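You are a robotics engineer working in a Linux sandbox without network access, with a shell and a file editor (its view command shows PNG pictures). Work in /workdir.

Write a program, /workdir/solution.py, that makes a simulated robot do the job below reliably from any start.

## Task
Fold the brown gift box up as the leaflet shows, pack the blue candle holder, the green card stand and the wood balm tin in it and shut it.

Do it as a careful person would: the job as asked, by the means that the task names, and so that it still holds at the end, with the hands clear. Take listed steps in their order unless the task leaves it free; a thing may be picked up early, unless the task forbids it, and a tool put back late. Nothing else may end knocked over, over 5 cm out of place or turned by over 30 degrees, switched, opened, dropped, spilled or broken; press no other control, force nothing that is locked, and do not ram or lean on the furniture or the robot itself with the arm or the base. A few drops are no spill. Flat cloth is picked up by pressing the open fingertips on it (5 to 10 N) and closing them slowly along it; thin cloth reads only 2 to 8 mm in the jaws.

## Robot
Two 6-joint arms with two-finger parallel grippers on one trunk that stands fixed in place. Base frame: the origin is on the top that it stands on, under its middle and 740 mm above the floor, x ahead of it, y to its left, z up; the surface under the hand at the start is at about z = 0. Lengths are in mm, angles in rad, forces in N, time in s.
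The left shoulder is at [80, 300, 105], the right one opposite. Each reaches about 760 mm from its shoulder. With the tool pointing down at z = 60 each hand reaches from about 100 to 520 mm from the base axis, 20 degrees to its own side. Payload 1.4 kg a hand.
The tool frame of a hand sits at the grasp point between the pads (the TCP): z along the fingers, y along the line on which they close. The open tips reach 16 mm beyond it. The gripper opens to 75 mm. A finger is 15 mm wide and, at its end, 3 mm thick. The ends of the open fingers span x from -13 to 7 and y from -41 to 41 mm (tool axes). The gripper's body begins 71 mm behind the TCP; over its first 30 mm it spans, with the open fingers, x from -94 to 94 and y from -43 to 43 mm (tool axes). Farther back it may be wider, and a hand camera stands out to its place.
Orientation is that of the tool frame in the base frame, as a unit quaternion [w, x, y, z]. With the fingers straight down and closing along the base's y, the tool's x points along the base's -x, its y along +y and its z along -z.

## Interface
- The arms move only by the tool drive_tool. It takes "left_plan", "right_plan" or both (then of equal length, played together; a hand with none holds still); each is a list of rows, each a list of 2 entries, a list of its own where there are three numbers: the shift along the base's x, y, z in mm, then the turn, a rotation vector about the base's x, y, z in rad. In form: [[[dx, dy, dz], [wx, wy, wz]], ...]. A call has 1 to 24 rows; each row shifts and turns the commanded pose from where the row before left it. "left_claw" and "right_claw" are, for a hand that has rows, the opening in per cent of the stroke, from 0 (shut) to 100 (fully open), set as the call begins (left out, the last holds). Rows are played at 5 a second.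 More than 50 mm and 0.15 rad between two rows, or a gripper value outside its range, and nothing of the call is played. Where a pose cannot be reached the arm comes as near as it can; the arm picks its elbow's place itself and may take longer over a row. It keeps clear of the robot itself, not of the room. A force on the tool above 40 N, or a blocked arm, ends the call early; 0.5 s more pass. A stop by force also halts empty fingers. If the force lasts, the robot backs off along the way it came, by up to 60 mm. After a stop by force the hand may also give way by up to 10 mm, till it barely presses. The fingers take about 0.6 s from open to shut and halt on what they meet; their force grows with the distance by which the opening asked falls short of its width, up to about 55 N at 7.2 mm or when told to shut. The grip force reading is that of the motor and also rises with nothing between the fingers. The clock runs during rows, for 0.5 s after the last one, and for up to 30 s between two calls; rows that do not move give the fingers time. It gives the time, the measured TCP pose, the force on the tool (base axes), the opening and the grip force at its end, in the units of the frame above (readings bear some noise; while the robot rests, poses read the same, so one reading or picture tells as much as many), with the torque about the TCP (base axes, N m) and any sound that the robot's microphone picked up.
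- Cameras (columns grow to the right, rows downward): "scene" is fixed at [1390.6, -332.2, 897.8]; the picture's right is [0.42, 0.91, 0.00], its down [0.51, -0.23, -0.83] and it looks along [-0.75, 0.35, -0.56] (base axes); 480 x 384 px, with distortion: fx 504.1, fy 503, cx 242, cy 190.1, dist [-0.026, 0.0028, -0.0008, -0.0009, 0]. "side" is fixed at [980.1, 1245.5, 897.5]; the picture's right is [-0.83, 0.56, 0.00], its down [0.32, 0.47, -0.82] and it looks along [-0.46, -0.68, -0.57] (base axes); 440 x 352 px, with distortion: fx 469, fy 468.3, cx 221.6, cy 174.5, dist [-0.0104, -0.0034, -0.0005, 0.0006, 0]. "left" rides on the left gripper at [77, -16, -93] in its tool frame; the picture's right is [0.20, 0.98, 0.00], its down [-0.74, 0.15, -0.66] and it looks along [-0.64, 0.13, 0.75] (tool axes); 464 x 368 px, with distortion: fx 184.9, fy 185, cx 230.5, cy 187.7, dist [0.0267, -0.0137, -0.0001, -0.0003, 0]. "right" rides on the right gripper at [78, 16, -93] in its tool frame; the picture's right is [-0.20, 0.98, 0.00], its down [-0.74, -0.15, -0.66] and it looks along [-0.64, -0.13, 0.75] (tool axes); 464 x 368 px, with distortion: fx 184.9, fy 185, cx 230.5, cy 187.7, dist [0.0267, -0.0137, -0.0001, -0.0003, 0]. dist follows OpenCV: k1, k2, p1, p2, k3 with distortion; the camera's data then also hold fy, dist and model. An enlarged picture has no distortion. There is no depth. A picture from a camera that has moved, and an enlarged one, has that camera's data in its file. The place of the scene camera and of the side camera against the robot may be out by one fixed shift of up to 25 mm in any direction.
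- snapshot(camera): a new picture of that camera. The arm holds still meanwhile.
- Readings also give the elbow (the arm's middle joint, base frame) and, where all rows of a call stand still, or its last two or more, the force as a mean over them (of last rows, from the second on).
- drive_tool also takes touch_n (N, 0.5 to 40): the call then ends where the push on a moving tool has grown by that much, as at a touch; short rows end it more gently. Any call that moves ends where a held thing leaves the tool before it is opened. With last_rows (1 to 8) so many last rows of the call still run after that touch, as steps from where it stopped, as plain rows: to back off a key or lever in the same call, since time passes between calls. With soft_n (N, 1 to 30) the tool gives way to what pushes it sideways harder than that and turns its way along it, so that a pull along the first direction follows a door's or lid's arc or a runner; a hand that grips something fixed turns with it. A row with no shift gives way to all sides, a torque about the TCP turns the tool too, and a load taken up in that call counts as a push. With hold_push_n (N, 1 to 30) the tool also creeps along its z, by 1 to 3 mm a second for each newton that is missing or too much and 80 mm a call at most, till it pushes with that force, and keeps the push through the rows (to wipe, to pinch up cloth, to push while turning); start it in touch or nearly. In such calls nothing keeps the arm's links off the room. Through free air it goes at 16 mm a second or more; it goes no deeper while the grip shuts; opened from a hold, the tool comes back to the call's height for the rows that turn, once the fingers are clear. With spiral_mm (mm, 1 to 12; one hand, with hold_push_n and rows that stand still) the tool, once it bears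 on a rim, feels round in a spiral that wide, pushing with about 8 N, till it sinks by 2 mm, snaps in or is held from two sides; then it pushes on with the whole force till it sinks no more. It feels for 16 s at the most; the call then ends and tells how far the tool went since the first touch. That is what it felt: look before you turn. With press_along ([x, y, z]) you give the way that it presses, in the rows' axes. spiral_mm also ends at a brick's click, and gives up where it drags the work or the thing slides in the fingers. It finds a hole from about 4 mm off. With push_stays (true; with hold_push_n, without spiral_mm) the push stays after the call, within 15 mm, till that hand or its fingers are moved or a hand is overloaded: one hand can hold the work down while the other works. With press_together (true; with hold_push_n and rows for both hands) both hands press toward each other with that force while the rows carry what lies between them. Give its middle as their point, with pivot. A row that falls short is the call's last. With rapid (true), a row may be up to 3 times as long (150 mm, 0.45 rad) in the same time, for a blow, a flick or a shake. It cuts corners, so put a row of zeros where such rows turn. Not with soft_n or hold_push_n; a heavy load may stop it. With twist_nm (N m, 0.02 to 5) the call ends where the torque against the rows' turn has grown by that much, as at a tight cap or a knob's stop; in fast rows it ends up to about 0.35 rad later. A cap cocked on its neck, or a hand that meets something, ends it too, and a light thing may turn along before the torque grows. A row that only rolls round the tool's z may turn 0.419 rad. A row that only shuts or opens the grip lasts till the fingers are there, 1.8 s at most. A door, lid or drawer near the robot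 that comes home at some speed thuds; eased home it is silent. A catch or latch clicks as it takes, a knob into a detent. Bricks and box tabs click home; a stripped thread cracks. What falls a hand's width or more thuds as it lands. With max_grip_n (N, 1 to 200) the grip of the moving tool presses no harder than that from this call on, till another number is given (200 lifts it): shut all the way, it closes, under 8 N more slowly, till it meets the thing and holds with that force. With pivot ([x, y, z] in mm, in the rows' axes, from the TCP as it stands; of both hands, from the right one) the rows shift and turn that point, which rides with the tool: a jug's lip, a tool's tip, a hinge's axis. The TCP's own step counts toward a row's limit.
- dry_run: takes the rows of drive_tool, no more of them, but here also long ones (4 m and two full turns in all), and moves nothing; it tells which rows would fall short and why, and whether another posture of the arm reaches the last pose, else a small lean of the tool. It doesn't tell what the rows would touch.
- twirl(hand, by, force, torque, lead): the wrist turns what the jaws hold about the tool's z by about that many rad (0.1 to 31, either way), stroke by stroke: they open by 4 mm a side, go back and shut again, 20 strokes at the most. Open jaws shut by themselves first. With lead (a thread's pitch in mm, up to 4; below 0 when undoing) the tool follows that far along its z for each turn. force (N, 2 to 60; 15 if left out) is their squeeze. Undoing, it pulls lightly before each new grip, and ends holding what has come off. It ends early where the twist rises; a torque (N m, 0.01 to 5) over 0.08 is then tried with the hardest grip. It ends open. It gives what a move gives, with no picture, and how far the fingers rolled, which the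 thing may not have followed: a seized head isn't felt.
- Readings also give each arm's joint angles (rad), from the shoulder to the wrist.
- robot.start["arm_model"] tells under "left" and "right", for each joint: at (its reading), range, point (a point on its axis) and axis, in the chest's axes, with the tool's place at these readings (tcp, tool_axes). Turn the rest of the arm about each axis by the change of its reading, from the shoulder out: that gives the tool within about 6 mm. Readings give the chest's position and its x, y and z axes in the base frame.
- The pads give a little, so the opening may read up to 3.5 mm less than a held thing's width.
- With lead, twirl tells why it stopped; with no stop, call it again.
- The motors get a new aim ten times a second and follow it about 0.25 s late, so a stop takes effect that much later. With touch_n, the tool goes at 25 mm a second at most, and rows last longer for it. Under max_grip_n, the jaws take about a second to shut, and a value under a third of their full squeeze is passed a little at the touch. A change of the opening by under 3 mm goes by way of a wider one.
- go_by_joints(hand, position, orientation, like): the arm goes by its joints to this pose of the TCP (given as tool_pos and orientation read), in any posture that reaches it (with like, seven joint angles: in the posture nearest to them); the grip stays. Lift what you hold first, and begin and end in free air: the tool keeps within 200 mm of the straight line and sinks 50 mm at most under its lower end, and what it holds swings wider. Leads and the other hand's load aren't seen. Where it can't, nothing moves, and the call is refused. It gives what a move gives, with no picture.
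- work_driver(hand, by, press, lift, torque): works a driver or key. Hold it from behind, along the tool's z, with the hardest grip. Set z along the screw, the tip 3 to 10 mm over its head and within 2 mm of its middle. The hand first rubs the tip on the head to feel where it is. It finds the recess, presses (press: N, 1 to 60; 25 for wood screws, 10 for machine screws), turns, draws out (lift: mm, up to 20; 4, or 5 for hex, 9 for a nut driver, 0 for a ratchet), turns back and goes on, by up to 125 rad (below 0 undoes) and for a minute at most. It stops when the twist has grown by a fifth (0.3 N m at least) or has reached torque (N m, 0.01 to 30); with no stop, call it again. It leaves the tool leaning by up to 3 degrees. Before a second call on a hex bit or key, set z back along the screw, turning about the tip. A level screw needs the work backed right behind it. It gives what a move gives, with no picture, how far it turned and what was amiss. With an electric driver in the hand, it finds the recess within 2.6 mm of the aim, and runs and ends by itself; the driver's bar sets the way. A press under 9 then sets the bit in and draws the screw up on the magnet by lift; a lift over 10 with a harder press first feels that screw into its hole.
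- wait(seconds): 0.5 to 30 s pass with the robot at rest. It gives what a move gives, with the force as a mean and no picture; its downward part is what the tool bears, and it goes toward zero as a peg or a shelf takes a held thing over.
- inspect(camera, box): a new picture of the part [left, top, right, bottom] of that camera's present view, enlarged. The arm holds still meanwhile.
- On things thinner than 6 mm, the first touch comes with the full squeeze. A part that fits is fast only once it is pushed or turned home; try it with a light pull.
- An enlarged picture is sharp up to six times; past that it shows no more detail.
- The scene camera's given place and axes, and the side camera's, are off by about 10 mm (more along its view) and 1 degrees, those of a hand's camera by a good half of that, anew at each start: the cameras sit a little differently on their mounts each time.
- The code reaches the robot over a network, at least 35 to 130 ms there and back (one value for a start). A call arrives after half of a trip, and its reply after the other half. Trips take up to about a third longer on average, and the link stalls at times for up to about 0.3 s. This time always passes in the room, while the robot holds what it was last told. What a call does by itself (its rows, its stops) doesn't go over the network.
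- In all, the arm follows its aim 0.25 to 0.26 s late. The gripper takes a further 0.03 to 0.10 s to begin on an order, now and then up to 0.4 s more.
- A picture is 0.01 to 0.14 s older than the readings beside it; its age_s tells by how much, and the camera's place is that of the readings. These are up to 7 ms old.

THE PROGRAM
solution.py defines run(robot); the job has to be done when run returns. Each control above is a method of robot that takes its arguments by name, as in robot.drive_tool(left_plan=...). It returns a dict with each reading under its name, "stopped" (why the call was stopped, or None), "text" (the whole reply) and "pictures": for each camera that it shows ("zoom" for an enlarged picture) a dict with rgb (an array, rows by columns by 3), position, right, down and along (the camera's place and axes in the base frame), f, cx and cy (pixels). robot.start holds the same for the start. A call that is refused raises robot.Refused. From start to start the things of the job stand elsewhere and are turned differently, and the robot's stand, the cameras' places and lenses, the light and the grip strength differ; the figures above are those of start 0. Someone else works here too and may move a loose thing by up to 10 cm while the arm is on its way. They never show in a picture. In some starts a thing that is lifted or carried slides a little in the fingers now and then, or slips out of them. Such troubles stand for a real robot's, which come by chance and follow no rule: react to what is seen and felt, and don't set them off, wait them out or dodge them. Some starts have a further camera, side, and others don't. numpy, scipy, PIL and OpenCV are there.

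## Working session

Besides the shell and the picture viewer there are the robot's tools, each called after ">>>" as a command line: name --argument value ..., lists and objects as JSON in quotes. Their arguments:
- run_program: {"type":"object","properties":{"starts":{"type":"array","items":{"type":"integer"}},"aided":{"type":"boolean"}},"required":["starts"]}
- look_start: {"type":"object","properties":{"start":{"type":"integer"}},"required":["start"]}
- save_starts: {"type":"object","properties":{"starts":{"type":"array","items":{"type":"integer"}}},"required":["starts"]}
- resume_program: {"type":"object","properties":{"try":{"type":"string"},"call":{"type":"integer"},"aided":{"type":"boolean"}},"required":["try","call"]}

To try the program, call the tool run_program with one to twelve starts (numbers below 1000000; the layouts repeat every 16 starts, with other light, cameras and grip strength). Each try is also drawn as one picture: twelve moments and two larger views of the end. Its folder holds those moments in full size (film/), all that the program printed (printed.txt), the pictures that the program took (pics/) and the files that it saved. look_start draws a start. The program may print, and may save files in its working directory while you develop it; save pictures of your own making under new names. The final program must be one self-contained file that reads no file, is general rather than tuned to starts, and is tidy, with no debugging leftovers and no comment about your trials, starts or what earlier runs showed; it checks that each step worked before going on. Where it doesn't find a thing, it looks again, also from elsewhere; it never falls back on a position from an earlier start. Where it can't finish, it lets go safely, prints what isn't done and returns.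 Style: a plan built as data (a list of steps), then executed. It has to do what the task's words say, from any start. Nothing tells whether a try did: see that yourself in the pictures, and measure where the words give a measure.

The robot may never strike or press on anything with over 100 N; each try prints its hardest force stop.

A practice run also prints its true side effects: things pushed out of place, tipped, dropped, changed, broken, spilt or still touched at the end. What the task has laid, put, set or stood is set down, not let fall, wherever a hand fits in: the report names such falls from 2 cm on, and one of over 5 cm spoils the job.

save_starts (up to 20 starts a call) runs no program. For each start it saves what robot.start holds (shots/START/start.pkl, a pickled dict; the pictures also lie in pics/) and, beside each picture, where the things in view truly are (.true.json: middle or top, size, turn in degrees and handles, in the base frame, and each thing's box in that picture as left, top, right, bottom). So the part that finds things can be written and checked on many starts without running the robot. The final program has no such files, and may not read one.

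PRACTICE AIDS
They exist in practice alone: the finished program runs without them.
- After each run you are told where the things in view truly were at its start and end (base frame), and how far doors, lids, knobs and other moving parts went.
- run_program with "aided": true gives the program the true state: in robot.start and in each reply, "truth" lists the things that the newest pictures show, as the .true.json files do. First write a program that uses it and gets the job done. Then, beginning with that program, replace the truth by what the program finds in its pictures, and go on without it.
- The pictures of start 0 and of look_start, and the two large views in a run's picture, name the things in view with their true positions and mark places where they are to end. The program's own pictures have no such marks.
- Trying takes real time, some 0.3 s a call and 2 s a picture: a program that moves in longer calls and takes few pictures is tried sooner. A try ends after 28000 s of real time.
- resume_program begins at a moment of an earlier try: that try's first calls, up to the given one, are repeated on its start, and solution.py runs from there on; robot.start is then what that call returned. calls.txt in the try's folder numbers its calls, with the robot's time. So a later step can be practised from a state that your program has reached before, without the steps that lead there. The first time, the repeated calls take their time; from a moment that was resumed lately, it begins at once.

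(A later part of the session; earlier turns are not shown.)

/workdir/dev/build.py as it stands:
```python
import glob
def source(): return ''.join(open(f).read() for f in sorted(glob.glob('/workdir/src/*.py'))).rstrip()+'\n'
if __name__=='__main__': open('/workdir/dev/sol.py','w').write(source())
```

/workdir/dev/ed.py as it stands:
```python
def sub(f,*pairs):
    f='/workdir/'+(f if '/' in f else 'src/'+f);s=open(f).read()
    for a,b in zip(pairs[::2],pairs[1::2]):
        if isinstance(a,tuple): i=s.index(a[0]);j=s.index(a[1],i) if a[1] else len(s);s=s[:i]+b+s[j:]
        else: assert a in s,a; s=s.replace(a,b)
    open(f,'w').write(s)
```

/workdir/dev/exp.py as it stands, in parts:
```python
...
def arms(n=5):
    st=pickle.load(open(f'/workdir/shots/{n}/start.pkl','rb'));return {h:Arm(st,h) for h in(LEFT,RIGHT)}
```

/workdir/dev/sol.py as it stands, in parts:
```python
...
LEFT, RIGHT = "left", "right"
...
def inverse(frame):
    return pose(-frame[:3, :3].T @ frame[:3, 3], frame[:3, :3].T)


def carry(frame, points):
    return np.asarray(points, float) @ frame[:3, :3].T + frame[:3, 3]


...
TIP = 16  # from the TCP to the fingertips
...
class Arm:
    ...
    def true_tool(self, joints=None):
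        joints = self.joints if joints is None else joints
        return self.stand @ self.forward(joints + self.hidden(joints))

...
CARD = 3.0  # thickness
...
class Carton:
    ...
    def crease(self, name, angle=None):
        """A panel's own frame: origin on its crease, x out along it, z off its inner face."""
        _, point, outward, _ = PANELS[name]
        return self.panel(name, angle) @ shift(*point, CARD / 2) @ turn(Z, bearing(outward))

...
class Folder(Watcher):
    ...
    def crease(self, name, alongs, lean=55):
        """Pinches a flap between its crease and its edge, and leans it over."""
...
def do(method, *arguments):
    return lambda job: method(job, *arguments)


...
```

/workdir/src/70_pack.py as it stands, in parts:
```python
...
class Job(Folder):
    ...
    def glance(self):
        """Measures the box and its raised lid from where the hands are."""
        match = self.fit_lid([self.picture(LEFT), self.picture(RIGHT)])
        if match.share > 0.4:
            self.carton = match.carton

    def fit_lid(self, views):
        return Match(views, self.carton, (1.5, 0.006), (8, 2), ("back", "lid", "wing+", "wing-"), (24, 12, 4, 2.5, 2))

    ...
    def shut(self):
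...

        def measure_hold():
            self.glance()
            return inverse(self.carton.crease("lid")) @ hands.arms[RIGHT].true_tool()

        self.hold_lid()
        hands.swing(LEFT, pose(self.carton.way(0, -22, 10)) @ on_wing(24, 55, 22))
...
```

```bash
cd /workdir; cat src/60_fold.py
```

```text
# ---------------------------------------------------------------- folding

# Places (x, y, heading) where the hands reach each part of the work, and ways there that clear the tray and the leaflet.
FRONT_PLACE = (368, 325, -103)
TO_FRONT_PLACE = [(428, 255, 0), (550, 250, -15), (560, 270, -30), (545, 305, -45), (510, 320, -60),
                  (420, 320, -90), FRONT_PLACE]
LID_PLACE = (240, 228, -145)
TO_LID_PLACE = [(330, 240, -120), LID_PLACE]
PACKING_PLACE = (322, 218, -172)


def tips(crease, angle, out, off=0, roll=90, pitch=0):
    """The tool in line with a panel folded by an angle, its tips so far out from the crease."""
    return (crease @ turn(Y, 90 - angle) @ shift(off, 0, out) @ turn(X, pitch) @ turn(Z, roll)
            @ shift(z=TIP) @ DOWN)


def pointing(position, along, edge, corner=0):
    """The tool with its tips at a point, its fingers along one direction and their straight edge toward another."""
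    across = unit(cross(along, edge))
    return pose(position, np.array([cross(across, unit(along)), across, unit(along)]).T) @ shift(-corner, 0, -TIP)


def on_hem(front, top, inner, out):
    """The u and z of a point on the outer face of the inner wall."""
    hem = Carton((0, 0, 0)).folded({"front": front, "top": top, "inner": inner})
    return carry(hem.crease("inner"), (out, 0, -CARD / 2))[::2]


class Folder(Watcher):
    """Folds the blank up. Card springs back, so each crease is bent well past where it is to stay."""

    pinned = None

    def easiest(self, choices, poses):
        """The first choice whose poses the left arm reaches with ease, or else the best one."""
        return max(choices, key=lambda choice: min(13, *map(self.hands.arms[LEFT].room, poses(*choice))))

    def crease(self, name, alongs, lean=55):
        """Pinches a flap between its crease and its edge, and leans it over."""
        hands, rest, inside = self.hands, max(0, self.carton.folds[name]), 5
        span = depth(name) * cos(rest) + inside
        # A flap that stands up well is clamped between the pads; a low one is only held by its edge.
        width, down = (14, (0, 0, -13)) if rest > 35 else (span - 2, (0, 0, -14.5))
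        crease = self.carton.crease(name, 0) @ shift(-inside, 0, CARD / 2)
        along, roll = self.easiest([(a, r) for a in alongs for r in (90, -90)], lambda a, r: [
            tips(crease @ shift(y=a), angle, 0, span / 2, r) for angle in (87, 90 + lean)])

        def at(angle, opening, out=0):
            return tips(crease @ shift(y=along), 90 + angle, out, opening / 2, roll)

        hands.swing(LEFT, at(-2.5, span + 7, 66), span + 7)
        hands.move(LEFT, at(-2.5, span + 7, 5), pace=20)
        hands.settle(LEFT)
        hands.move(LEFT, at(-2.5, span + 7), force=down, pace=4)
        hands.move(LEFT, *[at(-2.5, w) for w in np.linspace(span, width, 4)], force=down, claw=0, max_grip_n=30)
        hands.move(LEFT, *[at(angle, width) for angle in stages(0, 25, 4)], force=down)
        back = 25
        if rest > 20 or hands.arms[LEFT].opening > depth(name) - 14:
            hands.move(LEFT, *[at(angle, width) for angle in stages(25, lean, 5)], force=down)
            self.carton.folds[name] = 70 if rest > 35 else rest + 21
            back = max(0, 0.57 * (rest + lean - 12) - rest)
            hands.move(LEFT, *[at(angle, width) for angle in stages(lean, back, 7)], force=down)
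        hands.move(LEFT, at(back, width, 2))
        hands.move(LEFT, at(back, span, 4), claw=span + 14, max_grip_n=200)
        hands.move(LEFT, at(back, span, 25), at(0, span, 66))

    def hold_wall(self, walls, places=()):
        """Takes whichever of some standing walls can best be held on the way through some places."""
        def at(name, along, roll, place=self.carton.place, out=24, off=0):
            return tips(Carton(place).crease(name) @ shift(y=along), 90, out, off, roll)

        hands = self.hands
        hold = self.easiest([(name, along, roll) for name, along in walls for roll in (90, -90)],
                            lambda *hold: [at(*hold, place) for place in (self.carton.place, *places)])
        overhang = depth(hold[0]) * cos(self.carton.folds[hold[0]])
        hands.swing(LEFT, at(*hold, out=70, off=0.7 * overhang), 34 + overhang / 2)
        hands.move(LEFT, at(*hold, off=0.7 * overhang), pace=15)
        hands.move(LEFT, at(*hold, out=25), claw=0, pace=5)
        hands.grasp(LEFT, "wall", 0.8, 13)
        hands.move(LEFT, at(*hold, out=26.5))

    def release_wall(self):
        self.hands.move(LEFT, self.hands.goals[LEFT] @ shift(z=1.5))
        self.hands.claw(LEFT, 34)
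        self.hands.move(LEFT, self.hands.goals[LEFT] @ shift(z=-45))

    def slide(self, places):
        """Slides the carton, which the left hand holds, along the table."""
        hands = self.hands
        hold, path = inverse(self.carton.frame) @ hands.goals[LEFT], []
        for start, end in zip([self.carton.place, *np.array(places)], np.array(places)):
            parts = stages(0, 1, 1 / (1e-6 + np.abs((end - start) / [14, 14, 4]).max()))
            path += [on_table(*start + part * (end - start)) @ hold for part in parts]
        try:
            hands.move(LEFT, *path, carrying=True)
        finally:
            frame = hands.goals[LEFT] @ inverse(hold)
            self.carton.place = np.array([*frame[:2, 3], bearing(frame[:, 0])])

    def away_from(self, place):
        """How far the carton is from a place; a degree counts as 2.5 mm."""
        x, y, heading = self.carton.place - place
        return np.linalg.norm([x, y, 2.5 * wrapped(heading)])

    def right_side(self, name):
        self.hold_wall([(name, 0)])
        self.release_wall()

    def bring(self, way):
        """Takes the carton by a wall and slides it along what is left of a way."""
        way = way[np.argmin([self.away_from(place) for place in way]):]
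        self.carton.place[2] = way[0][2] + wrapped(self.carton.place[2] - way[0][2])
        self.unpin()
        self.hold_wall([(name, along) for name in ("side+", "side-") if self.carton.folds[name] > 45
                        for along in (0, 35, -35)], way)
        self.slide(way)
        self.release_wall()

    def draw_out(self):
        """The left hand pinches cloth that lies over the blank's rim, and the right one draws the blank away."""
        hands, carton, left = self.hands, self.carton, self.hands.arms[LEFT]
        away, ahead = carton.way(*unit(self.overlap * [-1, -1, 0])), left.held((250, 260, 130))
        pinch = tips(on_table(*(carton.at(*self.overlap) - 16 * away)[:2], bearing(away)), 101, 6, 0, -50)
        above, grip = shift(z=105) @ pinch, tips(carton.crease("side-", 0) @ shift(y=20), 65, 16, 0, 90, 20)

        def pull(length, force):
            hands.play({LEFT: hands.route(LEFT, [pinch], -force * away, 6),
                        RIGHT: hands.route(RIGHT, [pose(length * away + 2 * Z) @ grip], force * away, 6)})
            return (pinch - left.true_tool())[:3, 3] @ away > 15

        hands.swing(LEFT, ahead, 44)
        try:
            hands.swing(LEFT, above @ turn(Z, 40))
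            hands.swing(RIGHT, grip @ shift(z=-50), 40)
            hands.move(RIGHT, grip, pace=15)
            hands.move(LEFT, above, shift(z=17) @ pinch, pace=15)
            hands.move(LEFT, shift(z=-3) @ pinch, force=(0, 0, -3), pace=5)
            for opening in (32, 20, 10):
                hands.claw(LEFT, opening)
            hands.grasp(LEFT, "cloth", 1.5, 20)
            hands.move(LEFT, pinch)
            hands.grasp(RIGHT, "side", 0.8, 13)
            freed = any(pull(25 + 2 * force, force) for force in stages(0, 30, 2.5)) and left.opening > 1.5
            pull(75 * freed, 0)
            if freed:
                carton.place[:2] += 80 * away[:2]
                self.overlap = None
        finally:
            hands.let_go(RIGHT)
            hands.park(RIGHT)
            hands.claw(LEFT, 30)
            hands.move(LEFT, above, above @ turn(Z, 40), pace=15)
            hands.swing(LEFT, ahead)

    def from_front(self, u, v, z, tilt, opening=0, roll=-90):
        """The right tool as it comes from the front, its lower fingertip at a place on the carton."""
        return (self.carton.frame @ shift(u, v, z) @ turn(Y, tilt) @ shift(-opening / 2 - 3, 0, TIP)
                @ turn(Z, roll) @ DOWN)

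    def from_above(self, u, v, z, lean=0, opening=0):
        """The left tool with its jaws along the carton, its hinder fingertip at a place on it."""
        return tips(self.carton.frame @ shift(u, v, z), 90 + lean, 0, opening / 2)

    def pin(self, v, force=10):
        """Holds the carton down at its front with the right hand."""
        hands = self.hands
        u, z, tilt = (62, 52, 78) if self.carton.folds["front"] > 75 else (168, 3, 52)
        if self.pinned != v:
            hands.rise(RIGHT, 80)
            hands.swing(RIGHT, self.from_front(max(u, 140), v, 80, tilt), 0)
            hands.move(RIGHT, self.from_front(u, v, z + 10, tilt), pace=20)
        hands.move(RIGHT, self.from_front(u, v, z, tilt) if self.pinned != v else hands.goals[RIGHT],
                   force=(0, 0, -force), pace=5)
        self.pinned = v

    def unpin(self):
        was_on_wall, self.pinned = self.pinned and self.carton.folds["front"] > 75, None
        if was_on_wall:
            tool = self.hands.goals[RIGHT]
            self.hands.move(RIGHT, shift(z=10) @ tool, pose(self.carton.way(130, 0, 25)) @ tool)
        self.hands.park(RIGHT)

    def let_go(self):
        self.hands.let_go(LEFT)
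        self.hands.let_go(RIGHT)
        with suppress(Trouble):
            self.hands.park(LEFT)
        with suppress(Trouble):
            self.unpin()

    def press_side(self, name):
        """Presses a side far over with the fingertips, so that it springs back to upright."""
        hands, crease = self.hands, self.carton.crease(name, 0) @ shift(y=-25 * PANELS[name][2][1])

        def on(angle, roll):
            return tips(crease @ turn(Y, -angle) @ shift(42, 0, -CARD / 2) @ turn(Y, angle), 90, 0, 3, roll)

        def pressing(angles, force):
            return [(on(angle, roll), -crease[:3, :3] @ [np.interp(angle, (60, 110, 160), (0, 3, force / 3)), 0,
                                                         np.interp(angle, (90, 130, 160), (0, 4, force))])
                    for angle in angles]

        roll, = self.easiest([(90,), (-90,)], lambda r: [on(60, r), on(160, r)])
        start, force = min(55, self.carton.folds[name] - 20), 15
        self.pin(-40)
        hands.swing(LEFT, shift(z=45) @ on(start, roll), 0)
        hands.move(LEFT, on(start, roll))
        hands.move(LEFT, *pressing([*stages(start, 130, 8), *stages(130, 160, 5)], force))
        for _ in range(4):
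            force += np.clip(0.6 * (33 - np.linalg.norm(hands.arms[LEFT].force)), -3, 1.5)
            try:
                hands.move(LEFT, *pressing([145, 130, 125, 132, *stages(132, 160, 4)], force))
            except Trouble:
                force -= 4
                self.pin(-40)
        hands.move(LEFT, *pressing(stages(150, 75, 7), 8), shift(z=30) @ on(70, roll))
        self.carton.folds[name] = 85

    def turn_ear(self, name, goal=166):
        """Takes an ear by its upper edge and turns it in about its crease."""
        hands, carton, side = self.hands, self.carton, PANELS[name][0]
        end, sign = PANELS[name][2][0], PANELS[side][2][1]

        def at(angle, flip, upright=91, up=0, off=0):
            ear = carton.folded({side: upright}).panel(name, angle)
            return ear @ pose([end * (118 + 6 * flip), sign * (116 + TIP + up), CARD / 2 - off],
                              squared_up([flip * end * X, flip * end * sign * Z, -sign * Y]))

        start, flip = self.easiest([(max(a, carton.folds[name]), f) for a in (-10, 0, 10, 20) for f in (-1, 1)],
                                   lambda a, f: [at(angle, f) for angle in (a, 90, goal)])
        gap, upright = depth(name) * sin(start - carton.folds[name]), (carton.folds[side] + 90) / 2
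        self.pin(50 if name == "front ear-" else -40)
        hands.swing(LEFT, at(start, flip, upright, 38, 0.7 * gap), 28 + gap)
        hands.move(LEFT, at(start, flip, upright, 0, 0.7 * gap), pace=15)
        hands.move(LEFT, at(start, flip), claw=0, pace=6)
        hands.grasp(LEFT, "ear", 0.8, 6)
        hands.move(LEFT, *[at(angle, flip) for angle in stages(start, goal, 7.3)])
        hands.move(LEFT, *[at(angle, flip) for angle in stages(goal, 95, 7.3)])
        hands.claw(LEFT, 28)
        hands.move(LEFT, at(90, flip, up=45))
        carton.folds[name] = 85

    def sweep_ear(self, name):
        """Sweeps a back ear round against its side with the fingertips."""
        hands, carton = self.hands, self.carton
        end, sign = PANELS[name][2][0], PANELS[PANELS[name][0]][2][1]
        hinge = carton.at(*PANELS[name][1], 25)

        def onward(angle):
            return carton.way(-end * sin(angle), -sign * cos(angle), 0)

        def at(angle):
            lean = np.interp(angle, (0, 90, 180), (0, 0, 14 * (sign > 0)))
            edge = sign * onward(np.clip(angle - 90, *sorted((0, 90 * sign))))
            return pointing(hinge + 38 * onward(angle - 90) - 4.5 * onward(angle),
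                            sin(lean) * onward(angle) - cos(lean) * Z, edge, 2)

        start = carton.folds[name] - 30
        hands.swing(LEFT, shift(z=50) @ at(start), 0)
        self.pin(-45)
        hands.move(LEFT, at(start), pace=20)
        hands.move(LEFT, *[(at(a), onward(a) * (1.5 if a < 170 else 3)) for a in stages(start, 176, 7)])
        hands.move(LEFT, *[at(a) for a in stages(176, 72, 7)], shift(z=50) @ at(72))
        carton.folds[name] = 90

    def reach_under_front(self):
        """Lifts the carton a little, so that the right fingers can slip under the inner wall."""
        hands = self.hands
        self.pinned = None
        hands.rise(RIGHT, 70)
        hands.swing(RIGHT, self.from_front(230, -45, 75, 45), 0)
        self.hold_wall([("side+", -30)])
        hold, frame = hands.goals[LEFT], self.carton.frame
        hands.move(LEFT, frame @ turn(Y, -2.6, np.array([-280, 0, 0])) @ inverse(frame) @ hold, carrying=True)
        hands.move(RIGHT, *[self.from_front(u, -45, z, 45) for u, z in ((230, 45), (200, 7), (170, 5))], pace=12)
        hands.move(LEFT, shift(z=1.5) @ hold)
        self.release_wall()

    def roll_front(self):
        """Raises the front wall and rolls the inner wall over the front ears."""
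        hands = self.hands

        def pushing(front, top, inner, tilt, way, force):
            u, z = on_hem(front, top, inner, 28)
            return (self.from_front(u + 3 * cos(tilt), -45, z - 3 * sin(tilt), tilt),
                    self.carton.way(-sin(way), 0, cos(way)) * force)

        def on_ears(z, roll):
            ends = [carry(self.carton.crease(ear), (46, 0, 0)) for ear in ("back ear+", "back ear-")]
            middle = np.mean(ends, 0)
            return tips(on_table(*middle[:2], bearing(ends[0] - ends[1]) - 90), 90, z, 0, roll) @ shift(2)

        self.reach_under_front()
        self.look("front")
        hands.swing(LEFT, self.from_above(-30, 0, 70, 20), 0)
        hands.move(LEFT, self.from_above(-30, 0, 9, 20))
        hands.move(LEFT, self.from_above(-30, 0, 4, 20), force=self.carton.way(2, 0, -22), pace=4)
        hands.move(RIGHT, *[pushing(angle, 7, 7, 50, angle + 14, 1.5) for angle in stages(0, 88, 10)], pace=12)
        hands.move(RIGHT, pushing(91, 22, 12, 55, 140, 4), pushing(91, 42, 10, 55, 165, 4), pace=8)

        # Pressing on the back ears holds the sides upright, so that the front ears lie low.
        roll, = self.easiest([(0,), (180,)], lambda r: [on_ears(40, r)])
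        hands.move(LEFT, self.from_above(-30, 0, 9, 20), self.from_above(-30, 0, 75, 20))
        hands.swing(LEFT, on_ears(75, roll), OPEN)
        hands.move(LEFT, on_ears(50, roll))
        hands.move(LEFT, on_ears(41, roll), force=(0, 0, -13), pace=4)
        hands.move(RIGHT, pushing(89, 18, 8, 55, 130, 2), pace=8)
        hands.move(RIGHT, pushing(90, 42, 10, 55, 165, 4), pushing(90, 60, 10, 55, 175, 5), pace=8)
        hands.move(RIGHT, pushing(89, 78, 10, 55, 180, 5), pushing(89, 85, 20, 55, 180, 6), pace=6)
        hands.move(LEFT, on_ears(75, roll))

        # The left jaws take the roll over and close on it.
        hands.swing(LEFT, self.from_above(0, 27, 85, 10, 48), 48)
        hands.move(LEFT, self.from_above(47, 27, 60, 3, 48))
        hands.move(LEFT, self.from_above(47, 27, 41, 3, 48), force=(0, 0, -6), pace=6)
        hands.move(LEFT, self.from_above(50, 27, 35, 0, 36), force=(0, 0, -6), pace=6, claw=36)
        hands.move(RIGHT, hands.goals[RIGHT] @ shift(z=-150))
        for inner in (50, 60):
            u, z = on_hem(89, 88, inner, 31)
            hands.move(LEFT, self.from_above(u, 27, z, 0, 85 - u), claw=85 - u, force=(0, 0, -4), pace=6)
        self.carton.folds.update(front=90, top=70, inner=106)
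        self.drive_tabs()

    def lock_front(self):
        self.unpin()
        self.hands.swing(LEFT, self.from_above(44, 27, 70, 0, 46), 46)
        self.hands.move(LEFT, self.from_above(44, 27, 25, 0, 46), pace=10)
        self.drive_tabs()

    def drive_tabs(self):
        """The left jaws squeeze the double wall flat while the right hand presses its tabs into the slots."""
        hands = self.hands
        hands.move(LEFT, self.from_above(54, 27, 8, 0, 31), claw=31, force=(0, 0, -2), pace=5)
        hands.move(LEFT, self.from_above(77, 27, 7, 0, 10), claw=0, pace=4)
        hands.grasp(LEFT, "double wall", 6, 16)
        self.pin(-45, 19)
        hands.claw(LEFT, 0, 9)
        hands.claw(LEFT, 40)
        hands.move(LEFT, self.from_above(62, 27, 76, 0, 40), self.from_above(0, 27, 90, 10, 40))
        self.pin(-45)
        self.carton.folds.update(top=93, inner=86)

    def on_wing(self, back, pitch=5, out=16):
        folds = self.carton.folds
        lid = self.carton.folded({"back": back, "lid": folds["lid"] + (back - folds["back"]) / 20})
        return tips(lid.crease("wing-", 0) @ shift(y=10), 72, out, 0, -90, pitch)

    def hold_wing(self, pitch=5):
        """Takes the lid by a wing, and slides the box to where it is packed and shut."""
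        back = self.carton.folds["back"]
        self.hands.swing(LEFT, self.on_wing(back, pitch, 66), 40)
        self.hands.move(LEFT, self.on_wing(back, pitch), pace=15)
        self.hands.grasp(LEFT, "wing", 0.8, 6)
        if self.away_from(PACKING_PLACE) > 24:
            self.carton.place[2] = PACKING_PLACE[2] + wrapped(self.carton.place[2] - PACKING_PLACE[2])
            self.slide([PACKING_PLACE])

    def raise_back(self):
        """Stands the back wall up by a wing of the lid, while the right hand holds the floor down."""
        hands = self.hands
        self.unpin()
        self.hold_wing()
        pin = pointing(self.carton.at(35, 5, 3), self.carton.way(-0.05, -0.55, -1), self.carton.way(1, 0, 0))
        hands.swing(RIGHT, shift(z=90) @ pin, 0)
        hands.move(RIGHT, shift(z=8) @ pin, pace=20)
        hands.move(RIGHT, pin, force=(0, 0, -13), pace=4)
        hands.move(LEFT, *[self.on_wing(a) for a in stages(self.carton.folds["back"], 73, 5)], carrying=True)
        hands.move(LEFT, *[self.on_wing(a) for a in stages(73, 32, 6)], carrying=True)
        hands.move(RIGHT, shift(z=8) @ pin, shift(z=90) @ pin)
        self.unpin()
        hands.claw(LEFT, 28)
        hands.move(LEFT, self.on_wing(32, out=66))
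        self.carton.folds["back"] = 21
```

```bash
cd /workdir; sed -n '1,14p;36,300p' src/32_match.py; cat src/36_things.py; cat dev/ed.py
```

```text
def sample(image, pixels):
    pixels = pixels.astype(np.float32)
    return cv2.remap(image, pixels[..., 0], pixels[..., 1], cv2.INTER_LINEAR, borderValue=0)


def blur(image, width):
    return cv2.GaussianBlur(image.astype(np.float32), (0, 0), width)


def square_grid(radius, cell):
    ticks = cell * np.arange(-(radius // cell), radius // cell + 1)
    return np.stack(np.meshgrid(ticks, ticks, [0.0]), -1)[:, :, 0]


    @property
    def camera(self):
        return self.arm.true_camera(self.joints)


def blank_candidates(views):
    """Rough places of the flat blank: where its shape covers the most card colour, for each quarter of a turn."""
    grid = square_grid(700, 5) + np.mean([view.frame[:3, 3] for view in views], 0) * [1, 1, 0]
    votes = np.zeros(grid.shape[:2], np.float32)
    for view in views:
        hue, warm = blur(view.hue, 2), view.warmth > np.percentile(view.warmth[view.clear > 0], 70) - 0.22
        wood, card = np.percentile(hue[warm & (view.clear > 0)], [12, 88])
        vote = np.where(warm, np.clip(2 * (hue - wood) / (card - wood) - 1, -1, 1), -1) * view.clear
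        votes += sample(vote.astype(np.float32), view.pixels(grid, view.camera))
    patch, found = square_grid(350, 5), []
    for heading in range(-180, 180, 3):
        shape = (BLANK.panel_at(carry(turn(Z, -heading), patch)) >= 0).astype(np.float32)
        _, score, _, (column, row) = cv2.minMaxLoc(cv2.matchTemplate(votes, shape, cv2.TM_CCORR))
        found.append((score, *(grid[row, column] - patch[0, 0])[:2], heading))
    found = np.roll(found, 15 - found.index(max(found)), 0).reshape(4, 30, 4)
    return [Carton(quarter[quarter[:, 0].argmax(), 1:]) for quarter in found]


def overlaid(views, blank):
    """The points on the rim of the flat blank over which something of another colour lies."""
    rim, votes = carry(blank.frame, (BLANK.points - 3 * BLANK.outward)[BLANK.cut]), 0
    for view in views:
        pixels = view.pixels(rim, view.camera)[None]
        votes += sample(view.clear, pixels)[0] * np.sign(np.abs(sample(view.hue, pixels)[0]) - 0.13)
    return rim[votes > 1.5]


def placed(panels, owner, points):
    return np.einsum("nij,nj->ni", panels[owner, :3, :3], points) + panels[owner, :3, 3]


def in_panels(panels, points):
    """Points in the frame of each panel."""
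    return (points - panels[:, None, :3, 3]) @ panels[:, :3, :3]


class Outline:
    """The points on the cut edges and folded creases that a picture should show."""

    def __init__(self, view, camera, carton):
        panels, bent = carton.panels(), np.array([carton.folds[name] for name in PANELS])[BLANK.crease]
        picked = np.flatnonzero(BLANK.cut | (bent > 22))
        owner, outward, cut = BLANK.owner[picked], BLANK.outward[picked], BLANK.cut[picked]
        eyes = in_panels(panels, camera[:3, 3])
        eye = eyes[owner, 0]
        fillet = CARD / 2 * np.tan(np.radians(np.minimum(bent[picked, None], 120) / 2))
        flat = BLANK.points[picked] - np.where(eye[:, 2:] > CARD / 2, fillet * outward, CARD * Z)
        points = placed(panels, owner, flat)
        pixels, ahead, beyond = (view.pixels(placed(panels, owner, flat + step), camera)
                                 for step in (0, BLANK.along[picked], outward))
        across = unit(ahead - pixels)[:, ::-1] * [1, -1]
        across *= np.sign(((beyond - pixels) * across).sum(1, keepdims=True))
        darker_beyond = cut & (points[:, 2] < 5) & (eye[:, 2] > 0) & (panels[owner, 2, 2] > 0.98)
        seen = sample(view.clear, pixels[None])[0] > 0.5
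        rays = in_panels(panels, points) - eyes
        for face in (0, CARD):
            part = (face - eyes[..., 2]) / (rays[..., 2] + 1e-9)
            met = BLANK.panel_at(eyes + part[..., None] * rays)
            seen &= ~((met == np.arange(len(met))[:, None]) & (met != owner) & (part > 0) & (part < 0.995)).any(0)
        self.view, self.owner, self.flat, self.darker_beyond = view, owner[seen], flat[seen], darker_beyond[seen]
        self.pixels, self.across = pixels[seen], across[seen]

    def moved(self, camera, panels):
        """How far each point moves across its edge with another camera and other panels."""
        return ((self.view.pixels(placed(panels, self.owner, self.flat), camera) - self.pixels) * self.across).sum(1)

    def contrast(self, reach):
        """The step in tone at every half pixel across the edge, up to a reach to either side."""
        offsets = np.arange(-reach - 1, reach + 1.01, 0.5)
        if not len(self.owner):
            return np.zeros((0, len(offsets) - 4))
        line = self.pixels[:, None] + offsets[:, None] * self.across[:, None]
        along = self.across[:, None, ::-1] * [1.5, -1.5]
        tone = sum(sample(self.view.tone, line + k * along) for k in (-1, 0, 1)) / 3
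        step = (tone[:, :-4] - tone[:, 4:]) * sample(self.view.clear, line)[:, 2:-2, None]
        return np.where(self.darker_beyond[:, None], step @ (1, 0.7), np.linalg.norm(step, axis=2))

    def evidence(self):
        """How well the picture bears the outline out; no spot of the picture counts twice."""
        _, cell, sharing = np.unique(self.pixels // 4 @ (1, 1000), return_inverse=True, return_counts=True)
        return ((np.tanh(self.contrast(1.5).max(1).clip(0) / 0.2) - 0.45) / sharing[cell]).sum()


class Match:
    """Fits the carton's edges to pictures.

    The unknowns are the cameras' errors, the carton's place and the named folds; each is given
    with its spread. The share is that of the edge points in sight for which an edge is found.
    """

    def __init__(self, views, carton, camera=(0.8, 0.003), place=(0.01, 0.01), folds=(), reaches=(36, 14, 4, 2.5, 2)):
        self.guess, self.names, self.starts = carton, folds, [view.camera for view in views]
        self.spread = np.r_[np.tile(np.repeat(camera, 3), len(views)), place[0], place, [4] * len(folds)]
        self.random = np.random.default_rng(0)
        state, self.share, self.count = np.zeros(len(self.spread)), 0.0, 0
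        for reach in reaches:
            cameras, carton = self.scene(state)
            outlines = [Outline(view, camera, carton) for view, camera in zip(views, cameras)]
            strength = np.concatenate([outline.contrast(reach) for outline in outlines])
            if len(strength) < 20:
                break
            slope = np.array([self.moved(outlines, state + nudge) for nudge in np.eye(len(state)) / 100]).T * 100
            step = self.search if reach > 5 else self.refine
            state = state + step(state, slope, np.arange(-reach, reach + 0.01, 0.5), strength)
        self.cameras, self.carton = self.scene(state)

    def scene(self, state):
        errors, place, folds = np.split(state * self.spread, 6 * len(self.starts) + np.array([0, 3]))
        carton = Carton(self.guess.place + place, self.guess.folds)
        for name, angle in zip(self.names, folds):
            carton.folds[name] += angle
        return list(map(advance, self.starts, errors.reshape(-1, 6))), carton

    def moved(self, outlines, state):
        cameras, carton = self.scene(state)
        panels = carton.panels()
        return np.concatenate([outline.moved(camera, panels) for outline, camera in zip(outlines, cameras)])

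    def search(self, state, slope, offsets, strength):
        """A coarse step, by drawing guesses closer and closer round the best ones."""
        gain = np.clip((strength - 0.04) / 0.1, 0, 1).astype(np.float32)
        mean, spread = np.zeros(len(state)), (offsets[-1] / 36) ** 2 * np.eye(len(state))
        for width in np.geomspace(offsets[-1] / 3, 2, 7):
            soft = cv2.GaussianBlur(cv2.dilate(gain, np.ones((1, int(width) | 1))), (0, 1), width)
            soft[:, [0, -1]] = 0
            steps = self.random.multivariate_normal(mean, spread, 1500)
            cells = np.clip(2 * (steps @ slope.T - offsets[0]) + 0.5, 0, len(offsets) - 1).astype(int)
            scores = soft[np.arange(len(soft)), cells].sum(1) - 0.5 * ((state + steps) ** 2).sum(1)
            best = steps[np.argsort(scores)[-60:]]
            mean, spread = best.mean(0), 1.5 * np.cov(best.T)
        return mean

    def refine(self, state, slope, offsets, strength):
        """A robust least-squares step toward the nearest edges."""
        rows = np.arange(len(strength))
        peak = np.clip(strength.argmax(1), 1, len(offsets) - 2)
        before, top, after = (strength[rows, peak + k] for k in (-1, 0, 1))
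        found = (top > 0.05) & (top >= np.maximum(before, after))
        wanted = offsets[peak] + np.clip(0.25 * (before - after) / np.minimum(before - 2 * top + after, -1e-6), -1, 1)
        step = np.zeros(len(state))
        for _ in range(6):
            weights = 2 * found / (1 + (3 * (slope @ step - wanted) / offsets[-1]) ** 2) ** 2
            self.information = slope.T @ (slope * weights[:, None]) + np.eye(len(state))
            step = np.linalg.solve(self.information, slope.T @ (weights * wanted) - state)
        fits = found & (np.abs(slope @ step - wanted) < 1)
        self.share, self.count = fits.mean(), fits.sum()
        return step

    @property
    def covariance(self):
        return np.linalg.inv(self.information) * np.outer(self.spread, self.spread)


def calibrate(arms, matches, carton):
    """Finds the arms' hidden errors and the blank's place from many views of the blank."""
    seen = [(view, inverse(match.carton.frame) @ match.cameras[0],
             np.linalg.inv(np.linalg.cholesky(4 * match.covariance[:6, :6] + np.diag([0.25] * 3 + [2e-6] * 3))))
            for view, match in matches]

    def misfit(unknowns):
        for arm, errors in zip(arms, unknowns[3:].reshape(len(arms), -1)):
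            arm.errors = errors * ERROR_SPREAD
        frame = on_table(*unknowns[:3])
        misses = [scale @ difference(frame @ camera, view.camera) for view, camera, scale in seen]
        return np.r_[np.concatenate([miss / (1 + miss @ miss / 30) ** 0.25 for miss in misses]), unknowns[3:]]

    start = np.r_[carton.place, np.concatenate([arm.errors / ERROR_SPREAD for arm in arms])]
    best = least_squares(misfit, start, method="lm", x_scale="jac", ftol=1e-3).x
    misfit(best)
    return Carton(best[:3])


BLUE, GREEN, WOOD, SLIT, CREAM, PRINT, GROUND, UNKNOWN = range(8)
PALETTE = np.log([(37, 74, 148), (37, 100, 57), (164, 116, 57), (25, 50, 33), (210, 200, 170), (175, 165, 140),
                  (90, 85, 77), (1, 1, 1)])
COLOUR_MIX = np.array([(-1, 1, 0), (0, -1, 1), (0, 0.2, 0.3)]).T


def holder_top(u, v):
    return (np.maximum(v, u * cos(30) + v * sin(30)) - 27,
            np.select([v < 14, np.hypot(u, v) < 20], [BLUE, UNKNOWN], WOOD))


def stand_top(u, v):
    return np.maximum(u - 42.5, v - 21), np.select([v > 13.5, (u < 32) & (v < 3)], [WOOD, SLIT], GREEN)


def tin_top(u, v):
    return np.hypot(u, v) - 23.5, np.where(np.hypot(u, v) > 16, CREAM, PRINT)


# A thing's top tells its shape and colours by the distances from its middle. Its width is that between the jaws,
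# its period the turn after which it is gripped alike, and its spot its place on the box's floor.
Thing = namedtuple("Thing", "name top width period spot")
ROUND = 15
HOLDER = Thing("blue candle holder", holder_top, 54, 60, (27, 33))
STAND = Thing("green card stand", stand_top, 42, 180, (0, -38))
TIN = Thing("wood balm tin", tin_top, 49, ROUND, (-39, 33))
THINGS = (HOLDER, STAND, TIN)
THING_TOP = 23
Sighting = namedtuple("Sighting", "score x y heading")


def top_at(thing, place, points):
    """How far points lie outside a thing that stands at a place, and its colours at those inside."""
    return thing.top(*np.moveaxis(np.abs(carry(inverse(on_table(*place)), points)), -1, 0)[:2])


def best_sighting(thing, views, middle, radius, cell, headings):
    """Correlates a thing's pattern with a top view made from some pictures."""
    patch = square_grid(60, cell)
    grid = square_grid(radius + 60, cell) + [*middle, THING_TOP]
    total = weights = 1e-9
    for view in views:
        colours = sample(view.log, view.pixels(grid, view.camera))
        weight = (colours > 2) * (100 / np.linalg.norm(grid - view.camera[:3, 3], axis=-1, keepdims=True)) ** 3
        total, weights = total + weight * colours, weights + weight
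    # A fine chequer keeps faint markings from scoring.
    image = (total / weights) @ COLOUR_MIX + 0.08 * (np.indices(grid.shape).sum(0) % 2)
    sightings = []
    for heading in headings:
        outside, colours = top_at(thing, (0, 0, heading), patch)
        top = np.select([outside > 8, outside > 0], [UNKNOWN, GROUND], colours)
        scores = cv2.matchTemplate(np.float32(image), np.float32(PALETTE[top] @ COLOUR_MIX), cv2.TM_CCOEFF_NORMED,
                                   mask=np.uint8(top != UNKNOWN))
        _, score, _, (column, row) = cv2.minMaxLoc(scores)
        sightings.append(Sighting(score, *(grid[row, column] - patch[0, 0])[:2], heading))
    return max(sightings)


def sight(thing, views, middle, radius):
    """Where a thing stands within a square of the table, if the pictures show it there."""
    turns = thing.period > ROUND
    rough = best_sighting(thing, views, middle, radius, 3, range(0, 180 if turns else 1, 10))
    fine = best_sighting(thing, views, rough[1:3], 6, 1, rough.heading + 2 * np.arange(-4 * turns, 4 * turns + 1))
    return fine if fine.score > 0.6 else None


def sub(f,*pairs):
    f='/workdir/'+(f if '/' in f else 'src/'+f);s=open(f).read()
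    for a,b in zip(pairs[::2],pairs[1::2]):
        if isinstance(a,tuple): i=s.index(a[0]);j=s.index(a[1],i) if a[1] else len(s);s=s[:i]+b+s[j:]
        else: assert a in s,a; s=s.replace(a,b)
    open(f,'w').write(s)
```

```bash
cd /workdir; python3 - <<'E'
import sys; sys.path.insert(0,'dev')
from ed import sub
sub('70_pack.py','''        def measure_hold():
            self.glance()
            return inverse(self.carton.crease("lid")) @ hands.arms[RIGHT].true_tool()

''','',
'measure_hold()','self.measure_hold()',
'''    def fit_lid(self, views):''','''    def measure_hold(self):
        """Where the right tool holds the lid. Its fingertips tell the lid's slant better than the pictures do."""
        self.glance()
        tool = self.hands.arms[RIGHT].true_tool()
        out, _, inside = carry(inverse(self.carton.crease("lid")) @ tool, TIP * Z)
        self.carton.folds["lid"] += np.degrees((inside - 0.75 * CARD) / out)
        return inverse(self.carton.crease("lid")) @ tool

    def fit_lid(self, views):''')
E
python3 dev/build.py; grep -n "measure_hold" src/70_pack.py; python3 -c "import threadpoolctl; print(threadpoolctl.threadpool_info())"; nproc; awk '{print}' runs/075_start152/calls.txt | sed -n '70,90p'; cat runs/075_start152/printed.txt
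```

```text
121:    def measure_hold(self):
181:        hold = self.measure_hold()
185:        hold = self.measure_hold()
193:            hold = self.measure_hold()
2
70 79.8 s wait
71 79.8 s snapshot
72 81.9 s drive_tool
73 83.0 s wait
74 83.0 s snapshot
75 86.4 s drive_tool
76 87.2 s go_by_joints
77 96.7 s drive_tool
78 97.5 s go_by_joints
79 98.5 s wait
80 98.6 s snapshot
81 102.8 s drive_tool
82 103.8 s wait
83 103.9 s snapshot
84 105.5 s drive_tool
85 106.2 s go_by_joints
86 107.3 s wait
87 107.3 s snapshot
88 111.5 s drive_tool
89 112.6 s wait
90 112.6 s snapshot
pack the wood balm tin: the left hand missed the wood balm tin
The box is packed and shut.Traceback (most recent call last):
  File "<string>", line 1, in <module>
    import threadpoolctl; print(threadpoolctl.threadpool_info())
    ^^^^^^^^^^^^^^^^^^^^
ModuleNotFoundError: No module named 'threadpoolctl'
```

```bash
cd /workdir; tail -qn1 runs/074*/out.txt; for d in runs/075* runs/074_start138 runs/074_start141; do awk '{ if (p=="snapshot" && $2-t>7) printf "%d:%.0f ", $1, $2-t; t=$2; p=$4} END {print " total", t}' $d/calls.txt; done; ls -la --time-style=full-iso runs/075_start152/pics | sed -n '4p;$p'; ls -la --time-style=full-iso runs/075_start152/
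```

```text
real 1985 cpu 78
real 2185 cpu 73
real 2169 cpu 77
real 2161 cpu 80
real 2085 cpu 71
real 2058 cpu 85
real 2886 cpu 69
real 2391 cpu 80
real 1994 cpu 65
real 2897 cpu 73
 total 1290.4
 total 1382.2
824:33  total 1496.4
 total 1256.5
 total 1391.8
-rw-r--r-- 1 agent agent    276 1970-01-01 00:00:00.000000000 +0000 000_left.json
-rw-r--r-- 1 agent agent 218824 1970-01-01 00:00:00.000000000 +0000 891_left.png
total 1388
drwxr-xr-x   4 agent agent    4096 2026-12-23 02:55:15.368157734 +0000 .
drwxr-xr-x 131 agent agent    4096 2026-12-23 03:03:13.296136270 +0000 ..
-rw-r--r--   1 agent agent   18095 1970-01-01 00:00:00.000000000 +0000 calls.txt
drwxr-xr-x   2 agent agent    4096 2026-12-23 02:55:15.288157737 +0000 film
-rw-r--r--   1 agent agent 1290066 1970-01-01 00:00:00.000000000 +0000 film.png
drwxr-xr-x   2 agent agent   12288 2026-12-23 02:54:15.156647993 +0000 pics
-rw-r--r--   1 agent agent      91 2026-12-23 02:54:17.972160311 +0000 printed.txt
-rw-r--r--   1 agent agent   79116 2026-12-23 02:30:30.541734974 +0000 solution.py
```

```bash
cd /workdir; cp dev/sol.py sol_077.py; timeout 500 python3 dev/fake.py 4 99 1 2>&1 | tail -4; echo "import sys; sys.path.insert(0,'/workdir/dev')
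from harness import *
run=make(vision='real',limit=3300)" > solution.py; df -h /workdir | tail -1
```

```text
24 shut:1519 low 10
24 shut:1520 low 12

 4 980 s 606 calls 133 pictures
/dev/vda        252G  5.9G   76G   8% /
```

>>> run_program --starts '[155,179,154,156,157,158,159,160,161,162]' --aided true

```text
start 155: the program ran to its end; ended at 1405 s after 861 calls; force stops 0; side effects: none; picture: runs/077_start155/film.png
truly, at the start (base frame, mm): brown gift box middle [450.0, 256.0, 2.0], turned 110.0 degrees; blue candle holder middle [275.0, -37.0, 14.0], turned 97.0 degrees; brown gift box inside top [449.0, 255.0, 3.0], turned 110.0 degrees; green card stand middle [360.0, -27.0, 14.0], turned 97.0 degrees; wood balm tin middle [444.0, -16.0, 14.0], turned 97.0 degrees; folded green t-shirt middle [455.0, -245.0, 31.0], turned 91.0 degrees; brown gift box right side middle [412.0, 360.0, 2.0], turned to 0.0 degrees (shut 90.0, open 0.0); folded green t-shirt middle [445.0, -249.0, 10.0], turned 89.0 degrees; brown gift box right back ear middle [313.0, 324.0, 2.0], turned to 0.0 degrees (shut 90.0, open 0.0); brown gift box back wall middle [350.0, 219.0, 2.0], turned to -0.0 degrees (shut 90.0, open 0.0); brown gift box front wall middle [550.0, 292.0, 2.0], turned to -0.0 degrees (shut 90.0, open 0.0); brown gift box right front ear middle [513.0, 397.0, 2.0], turned to -0.0 degrees (shut 90.0, open 0.0); brown gift box left side middle [488.0, 151.0, 2.0], turned to 0.0 degrees (shut 90.0, open 0.0); brown gift box wall top middle [576.0, 302.0, 2.0], turned to -0.0 degrees (shut 90.0, open 0.0); blue t-shirt middle [208.0, -283.0, 31.0], its own corners (two of the hem, then the upper outer ends) [[285.0, -276.0,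 1.0], [213.0, -286.0, 1.0], [157.0, -182.0, 1.0], [262.0, -358.0, 1.0]], the middle of its top edge [123.0, -259.0, 5.0], 20% lying open; brown gift box right lid wing middle [218.0, 279.0, 2.0], turned to 0.0 degrees (shut 90.0, open 0.0)
truly, at the end (base frame, mm): brown gift box middle [308.0, 223.0, 2.0], turned -88.0 degrees; blue candle holder middle [279.0, 187.0, 13.0], turned -178.0 degrees; brown gift box inside top [310.0, 223.0, 3.0], turned -88.0 degrees; green card stand middle [305.0, 258.0, 13.0], turned -178.0 degrees; wood balm tin middle [350.0, 189.0, 13.0], turned 152.0 degrees; brown gift box lid middle [313.0, 223.0, 50.0], turned to 90.4 degrees (shut 90.0, open 0.0); brown gift box wall top middle [230.0, 220.0, 51.0], turned to 89.2 degrees (shut 90.0, open 0.0); brown gift box right lid wing middle [313.0, 145.0, 31.0], turned to 103.4 degrees (shut 90.0, open 0.0); brown gift box lid flap middle [237.0, 221.0, 28.0], turned to 89.9 degrees (shut 90.0, open 0.0); brown gift box inner wall middle [234.0, 221.0, 26.0], turned to 89.9 degrees (shut 90.0, open 0.0); brown gift box right side middle [311.0, 136.0, 26.0], turned to 89.2 degrees (shut 90.0, open 0.0); brown gift box right front ear middle [232.0, 163.0, 26.0], turned to 89.6 degrees (shut 90.0, open 0.0); brown gift box front wall middle [227.0, 220.0, 26.0], turned to 89.4 degrees (shut 90.0, open 0.0); brown gift box left front ear middle [228.0, 278.0, 26.0], turned to 89.6 degrees (shut 90.0, open 0.0); brown gift box right back ear middle [388.0, 166.0, 26.0], turned to 90.4 degrees (shut 90.0, open 0.0); brown gift box back wall middle [390.0, 226.0, 26.0], turned to 90.3 degrees (shut 90.0, open 0.0)
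truly, parts that move: brown gift box right side turns from 90 (shut) to 0 (open) degrees: 0 at the start, 0 to 149.3 on the way, 89.2 at the end; brown gift box right back ear turns from 90 (shut) to 0 (open) degrees: 0 at the start, -27.3 to 172 on the way, 90.4 at the end; brown gift box back wall turns from 90 (shut) to 0 (open) degrees: -0 at the start, -1.3 to 90.5 on the way, 90.3 at the end; brown gift box front wall turns from 90 (shut) to 0 (open) degrees: -0 at the start, -1.8 to 90.6 on the way, 89.4 at the end; brown gift box right front ear turns from 90 (shut) to 0 (open) degrees: -0 at the start, -27.2 to 160.1 on the way, 89.6 at the end; brown gift box left side turns from 90 (shut) to 0 (open) degrees: 0 at the start, 0 to 148.9 on the way, 89.2 at the end; brown gift box wall top turns from 90 (shut) to 0 (open) degrees: -0 at the start, -0.2 to 98.3 on the way, 89.2 at the end; brown gift box right lid wing turns from 90 (shut) to 0 (open) degrees: 0 at the start, 0 to 172 on the way, 103.4 at the end

start 179: the program ran to its end; ended at 1465 s after 931 calls; force stops 1, the hardest at 40 N; side effects: none; picture: runs/077_start179/film.png
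truly, at the start (base frame, mm): brown gift box middle [282.0, 260.0, 2.0], turned 96.0 degrees; blue candle holder middle [315.0, -10.0, 14.0], turned 86.0 degrees; brown gift box inside top [280.0, 260.0, 3.0], turned 96.0 degrees; green card stand middle [399.0, -16.0, 14.0], turned 86.0 degrees; wood balm tin middle [484.0, -22.0, 14.0], turned 86.0 degrees; folded green t-shirt middle [455.0, -245.0, 31.0], turned 91.0 degrees; brown gift box front wall middle [388.0, 270.0, 2.0], turned to -0.0 degrees (shut 90.0, open 0.0); brown gift box wall top middle [416.0, 273.0, 2.0], turned to 0.0 degrees (shut 90.0, open 0.0); folded green t-shirt middle [445.0, -249.0, 10.0], turned 89.0 degrees; brown gift box inner wall middle [443.0, 276.0, 2.0], turned to 0.0 degrees (shut 90.0, open 0.0); brown gift box right front ear middle [378.0, 381.0, 2.0], turned to 0.0 degrees (shut 90.0, open 0.0); brown gift box left front ear middle [400.0, 160.0, 2.0], turned to 0.0 degrees (shut 90.0, open 0.0); brown gift box right side middle [271.0, 371.0, 2.0], turned to -0.0 degrees (shut 90.0, open 0.0); blue t-shirt middle [208.0, -283.0, 31.0], its own corners (two of the hem, then the upper outer ends) [[285.0, -276.0, 1.0], [213.0, -286.0, 1.0], [157.0, -182.0, 1.0], [262.0, -358.0, 1.0]], the middle of its top edge [123.0, -259.0, 5.0], 20% lying open; brown gift box left side middle [293.0, 149.0, 2.0], turned to 0.0 degrees (shut 90.0, open 0.0); brown gift box back wall middle [176.0, 249.0, 2.0], turned to 0.1 degrees (shut 90.0, open 0.0)
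truly, at the end (base frame, mm): brown gift box middle [308.0, 221.0, 2.0], turned -84.0 degrees; blue candle holder middle [282.0, 183.0, 13.0], turned 123.0 degrees; brown gift box inside top [309.0, 221.0, 3.0], turned -84.0 degrees; green card stand middle [304.0, 256.0, 13.0], turned -175.0 degrees; wood balm tin middle [350.0, 188.0, 13.0], turned 122.0 degrees; brown gift box lid middle [312.0, 221.0, 50.0], turned to 90.2 degrees (shut 90.0, open 0.0); brown gift box wall top middle [230.0, 213.0, 51.0], turned to 89.4 degrees (shut 90.0, open 0.0); brown gift box lid flap middle [237.0, 213.0, 29.0], turned to 90.1 degrees (shut 90.0, open 0.0); brown gift box right lid wing middle [317.0, 144.0, 31.0], turned to 103.4 degrees (shut 90.0, open 0.0); brown gift box inner wall middle [233.0, 213.0, 26.0], turned to 89.8 degrees (shut 90.0, open 0.0); brown gift box right front ear middle [236.0, 155.0, 26.0], turned to 89.6 degrees (shut 90.0, open 0.0); brown gift box front wall middle [226.0, 212.0, 26.0], turned to 89.4 degrees (shut 90.0, open 0.0); brown gift box right side middle [317.0, 134.0, 26.0], turned to 89.2 degrees (shut 90.0, open 0.0); brown gift box left front ear middle [224.0, 270.0, 26.0], turned to 89.6 degrees (shut 90.0, open 0.0); folded green t-shirt middle [455.0, -245.0, 31.0], turned 91.0 degrees; brown gift box right back ear middle [392.0, 170.0, 26.0], turned to 90.0 degrees (shut 90.0, open 0.0)
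truly, parts that move: brown gift box front wall turns from 90 (shut) to 0 (open) degrees: -0 at the start, -1.5 to 90.8 on the way, 89.4 at the end; brown gift box wall top turns from 90 (shut) to 0 (open) degrees: 0 at the start, -0.2 to 97.5 on the way, 89.4 at the end; brown gift box inner wall turns from 90 (shut) to 0 (open) degrees: 0 at the start, -0.1 to 109 on the way, 89.8 at the end; brown gift box right front ear turns from 90 (shut) to 0 (open) degrees: 0 at the start, -27.4 to 160.4 on the way, 89.6 at the end; brown gift box left front ear turns from 90 (shut) to 0 (open) degrees: 0 at the start, -17.6 to 164.4 on the way, 89.6 at the end; brown gift box right side turns from 90 (shut) to 0 (open) degrees: -0 at the start, -0 to 149.5 on the way, 89.2 at the end; brown gift box left side turns from 90 (shut) to 0 (open) degrees: 0 at the start, 0 to 146 on the way, 89.2 at the end; brown gift box back wall turns from 90 (shut) to 0 (open) degrees: 0.1 at the start, -2.7 to 90.5 on the way, 90.5 at the end

start 154: the program ran to its end; ended at 1304 s after 829 calls; force stops 0; side effects: none; picture: runs/077_start154/film.png
truly, at the start (base frame, mm): brown gift box middle [354.0, 273.0, 2.0], turned 94.0 degrees; blue candle holder middle [254.0, -18.0, 14.0], turned 83.0 degrees; brown gift box inside top [352.0, 273.0, 3.0], turned 94.0 degrees; green card stand middle [338.0, -29.0, 14.0], turned 83.0 degrees; wood balm tin middle [422.0, -40.0, 14.0], turned 83.0 degrees; folded green t-shirt middle [455.0, -245.0, 31.0], turned 91.0 degrees; brown gift box front wall middle [460.0, 280.0, 2.0], turned to -0.0 degrees (shut 90.0, open 0.0); folded green t-shirt middle [445.0, -249.0, 10.0], turned 89.0 degrees; brown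 gift box wall top middle [488.0, 281.0, 2.0], turned to -0.0 degrees (shut 90.0, open 0.0); brown gift box right side middle [347.0, 384.0, 2.0], turned to 0.0 degrees (shut 90.0, open 0.0); brown gift box right front ear middle [454.0, 391.0, 2.0], turned to -0.0 degrees (shut 90.0, open 0.0); brown gift box inner wall middle [515.0, 283.0, 2.0], turned to 0.0 degrees (shut 90.0, open 0.0); brown gift box left side middle [361.0, 162.0, 2.0], turned to 0.0 degrees (shut 90.0, open 0.0); brown gift box left front ear middle [468.0, 169.0, 2.0], turned to -0.0 degrees (shut 90.0, open 0.0); brown gift box back wall middle [248.0, 266.0, 2.0], turned to -0.0 degrees (shut 90.0, open 0.0); brown gift box right back ear middle [241.0, 377.0, 2.0], turned to 0.0 degrees (shut 90.0, open 0.0)
truly, at the end (base frame, mm): brown gift box middle [314.0, 225.0, 2.0], turned -85.0 degrees; blue candle holder middle [292.0, 186.0, 13.0], turned 124.0 degrees; brown gift box inside top [316.0, 225.0, 3.0], turned -85.0 degrees; green card stand middle [312.0, 258.0, 13.0], turned -176.0 degrees; wood balm tin middle [358.0, 193.0, 13.0], turned 133.0 degrees; brown gift box lid middle [319.0, 226.0, 49.0], turned to 90.4 degrees (shut 90.0, open 0.0); brown gift box wall top middle [236.0, 219.0, 51.0], turned to 90.3 degrees (shut 90.0, open 0.0); brown gift box right lid wing middle [322.0, 148.0, 31.0], turned to 103.4 degrees (shut 90.0, open 0.0); brown gift box lid flap middle [243.0, 219.0, 28.0], turned to 89.9 degrees (shut 90.0, open 0.0); brown gift box inner wall middle [240.0, 219.0, 26.0], turned to 88.9 degrees (shut 90.0, open 0.0); brown gift box right side middle [321.0, 139.0, 26.0], turned to 89.2 degrees (shut 90.0, open 0.0); brown gift box right front ear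 middle [241.0, 161.0, 26.0], turned to 89.6 degrees (shut 90.0, open 0.0); brown gift box front wall middle [233.0, 218.0, 26.0], turned to 89.4 degrees (shut 90.0, open 0.0); folded green t-shirt middle [455.0, -245.0, 31.0], turned 91.0 degrees; brown gift box left front ear middle [231.0, 276.0, 26.0], turned to 89.6 degrees (shut 90.0, open 0.0); brown gift box right back ear middle [397.0, 172.0, 26.0], turned to 90.0 degrees (shut 90.0, open 0.0)
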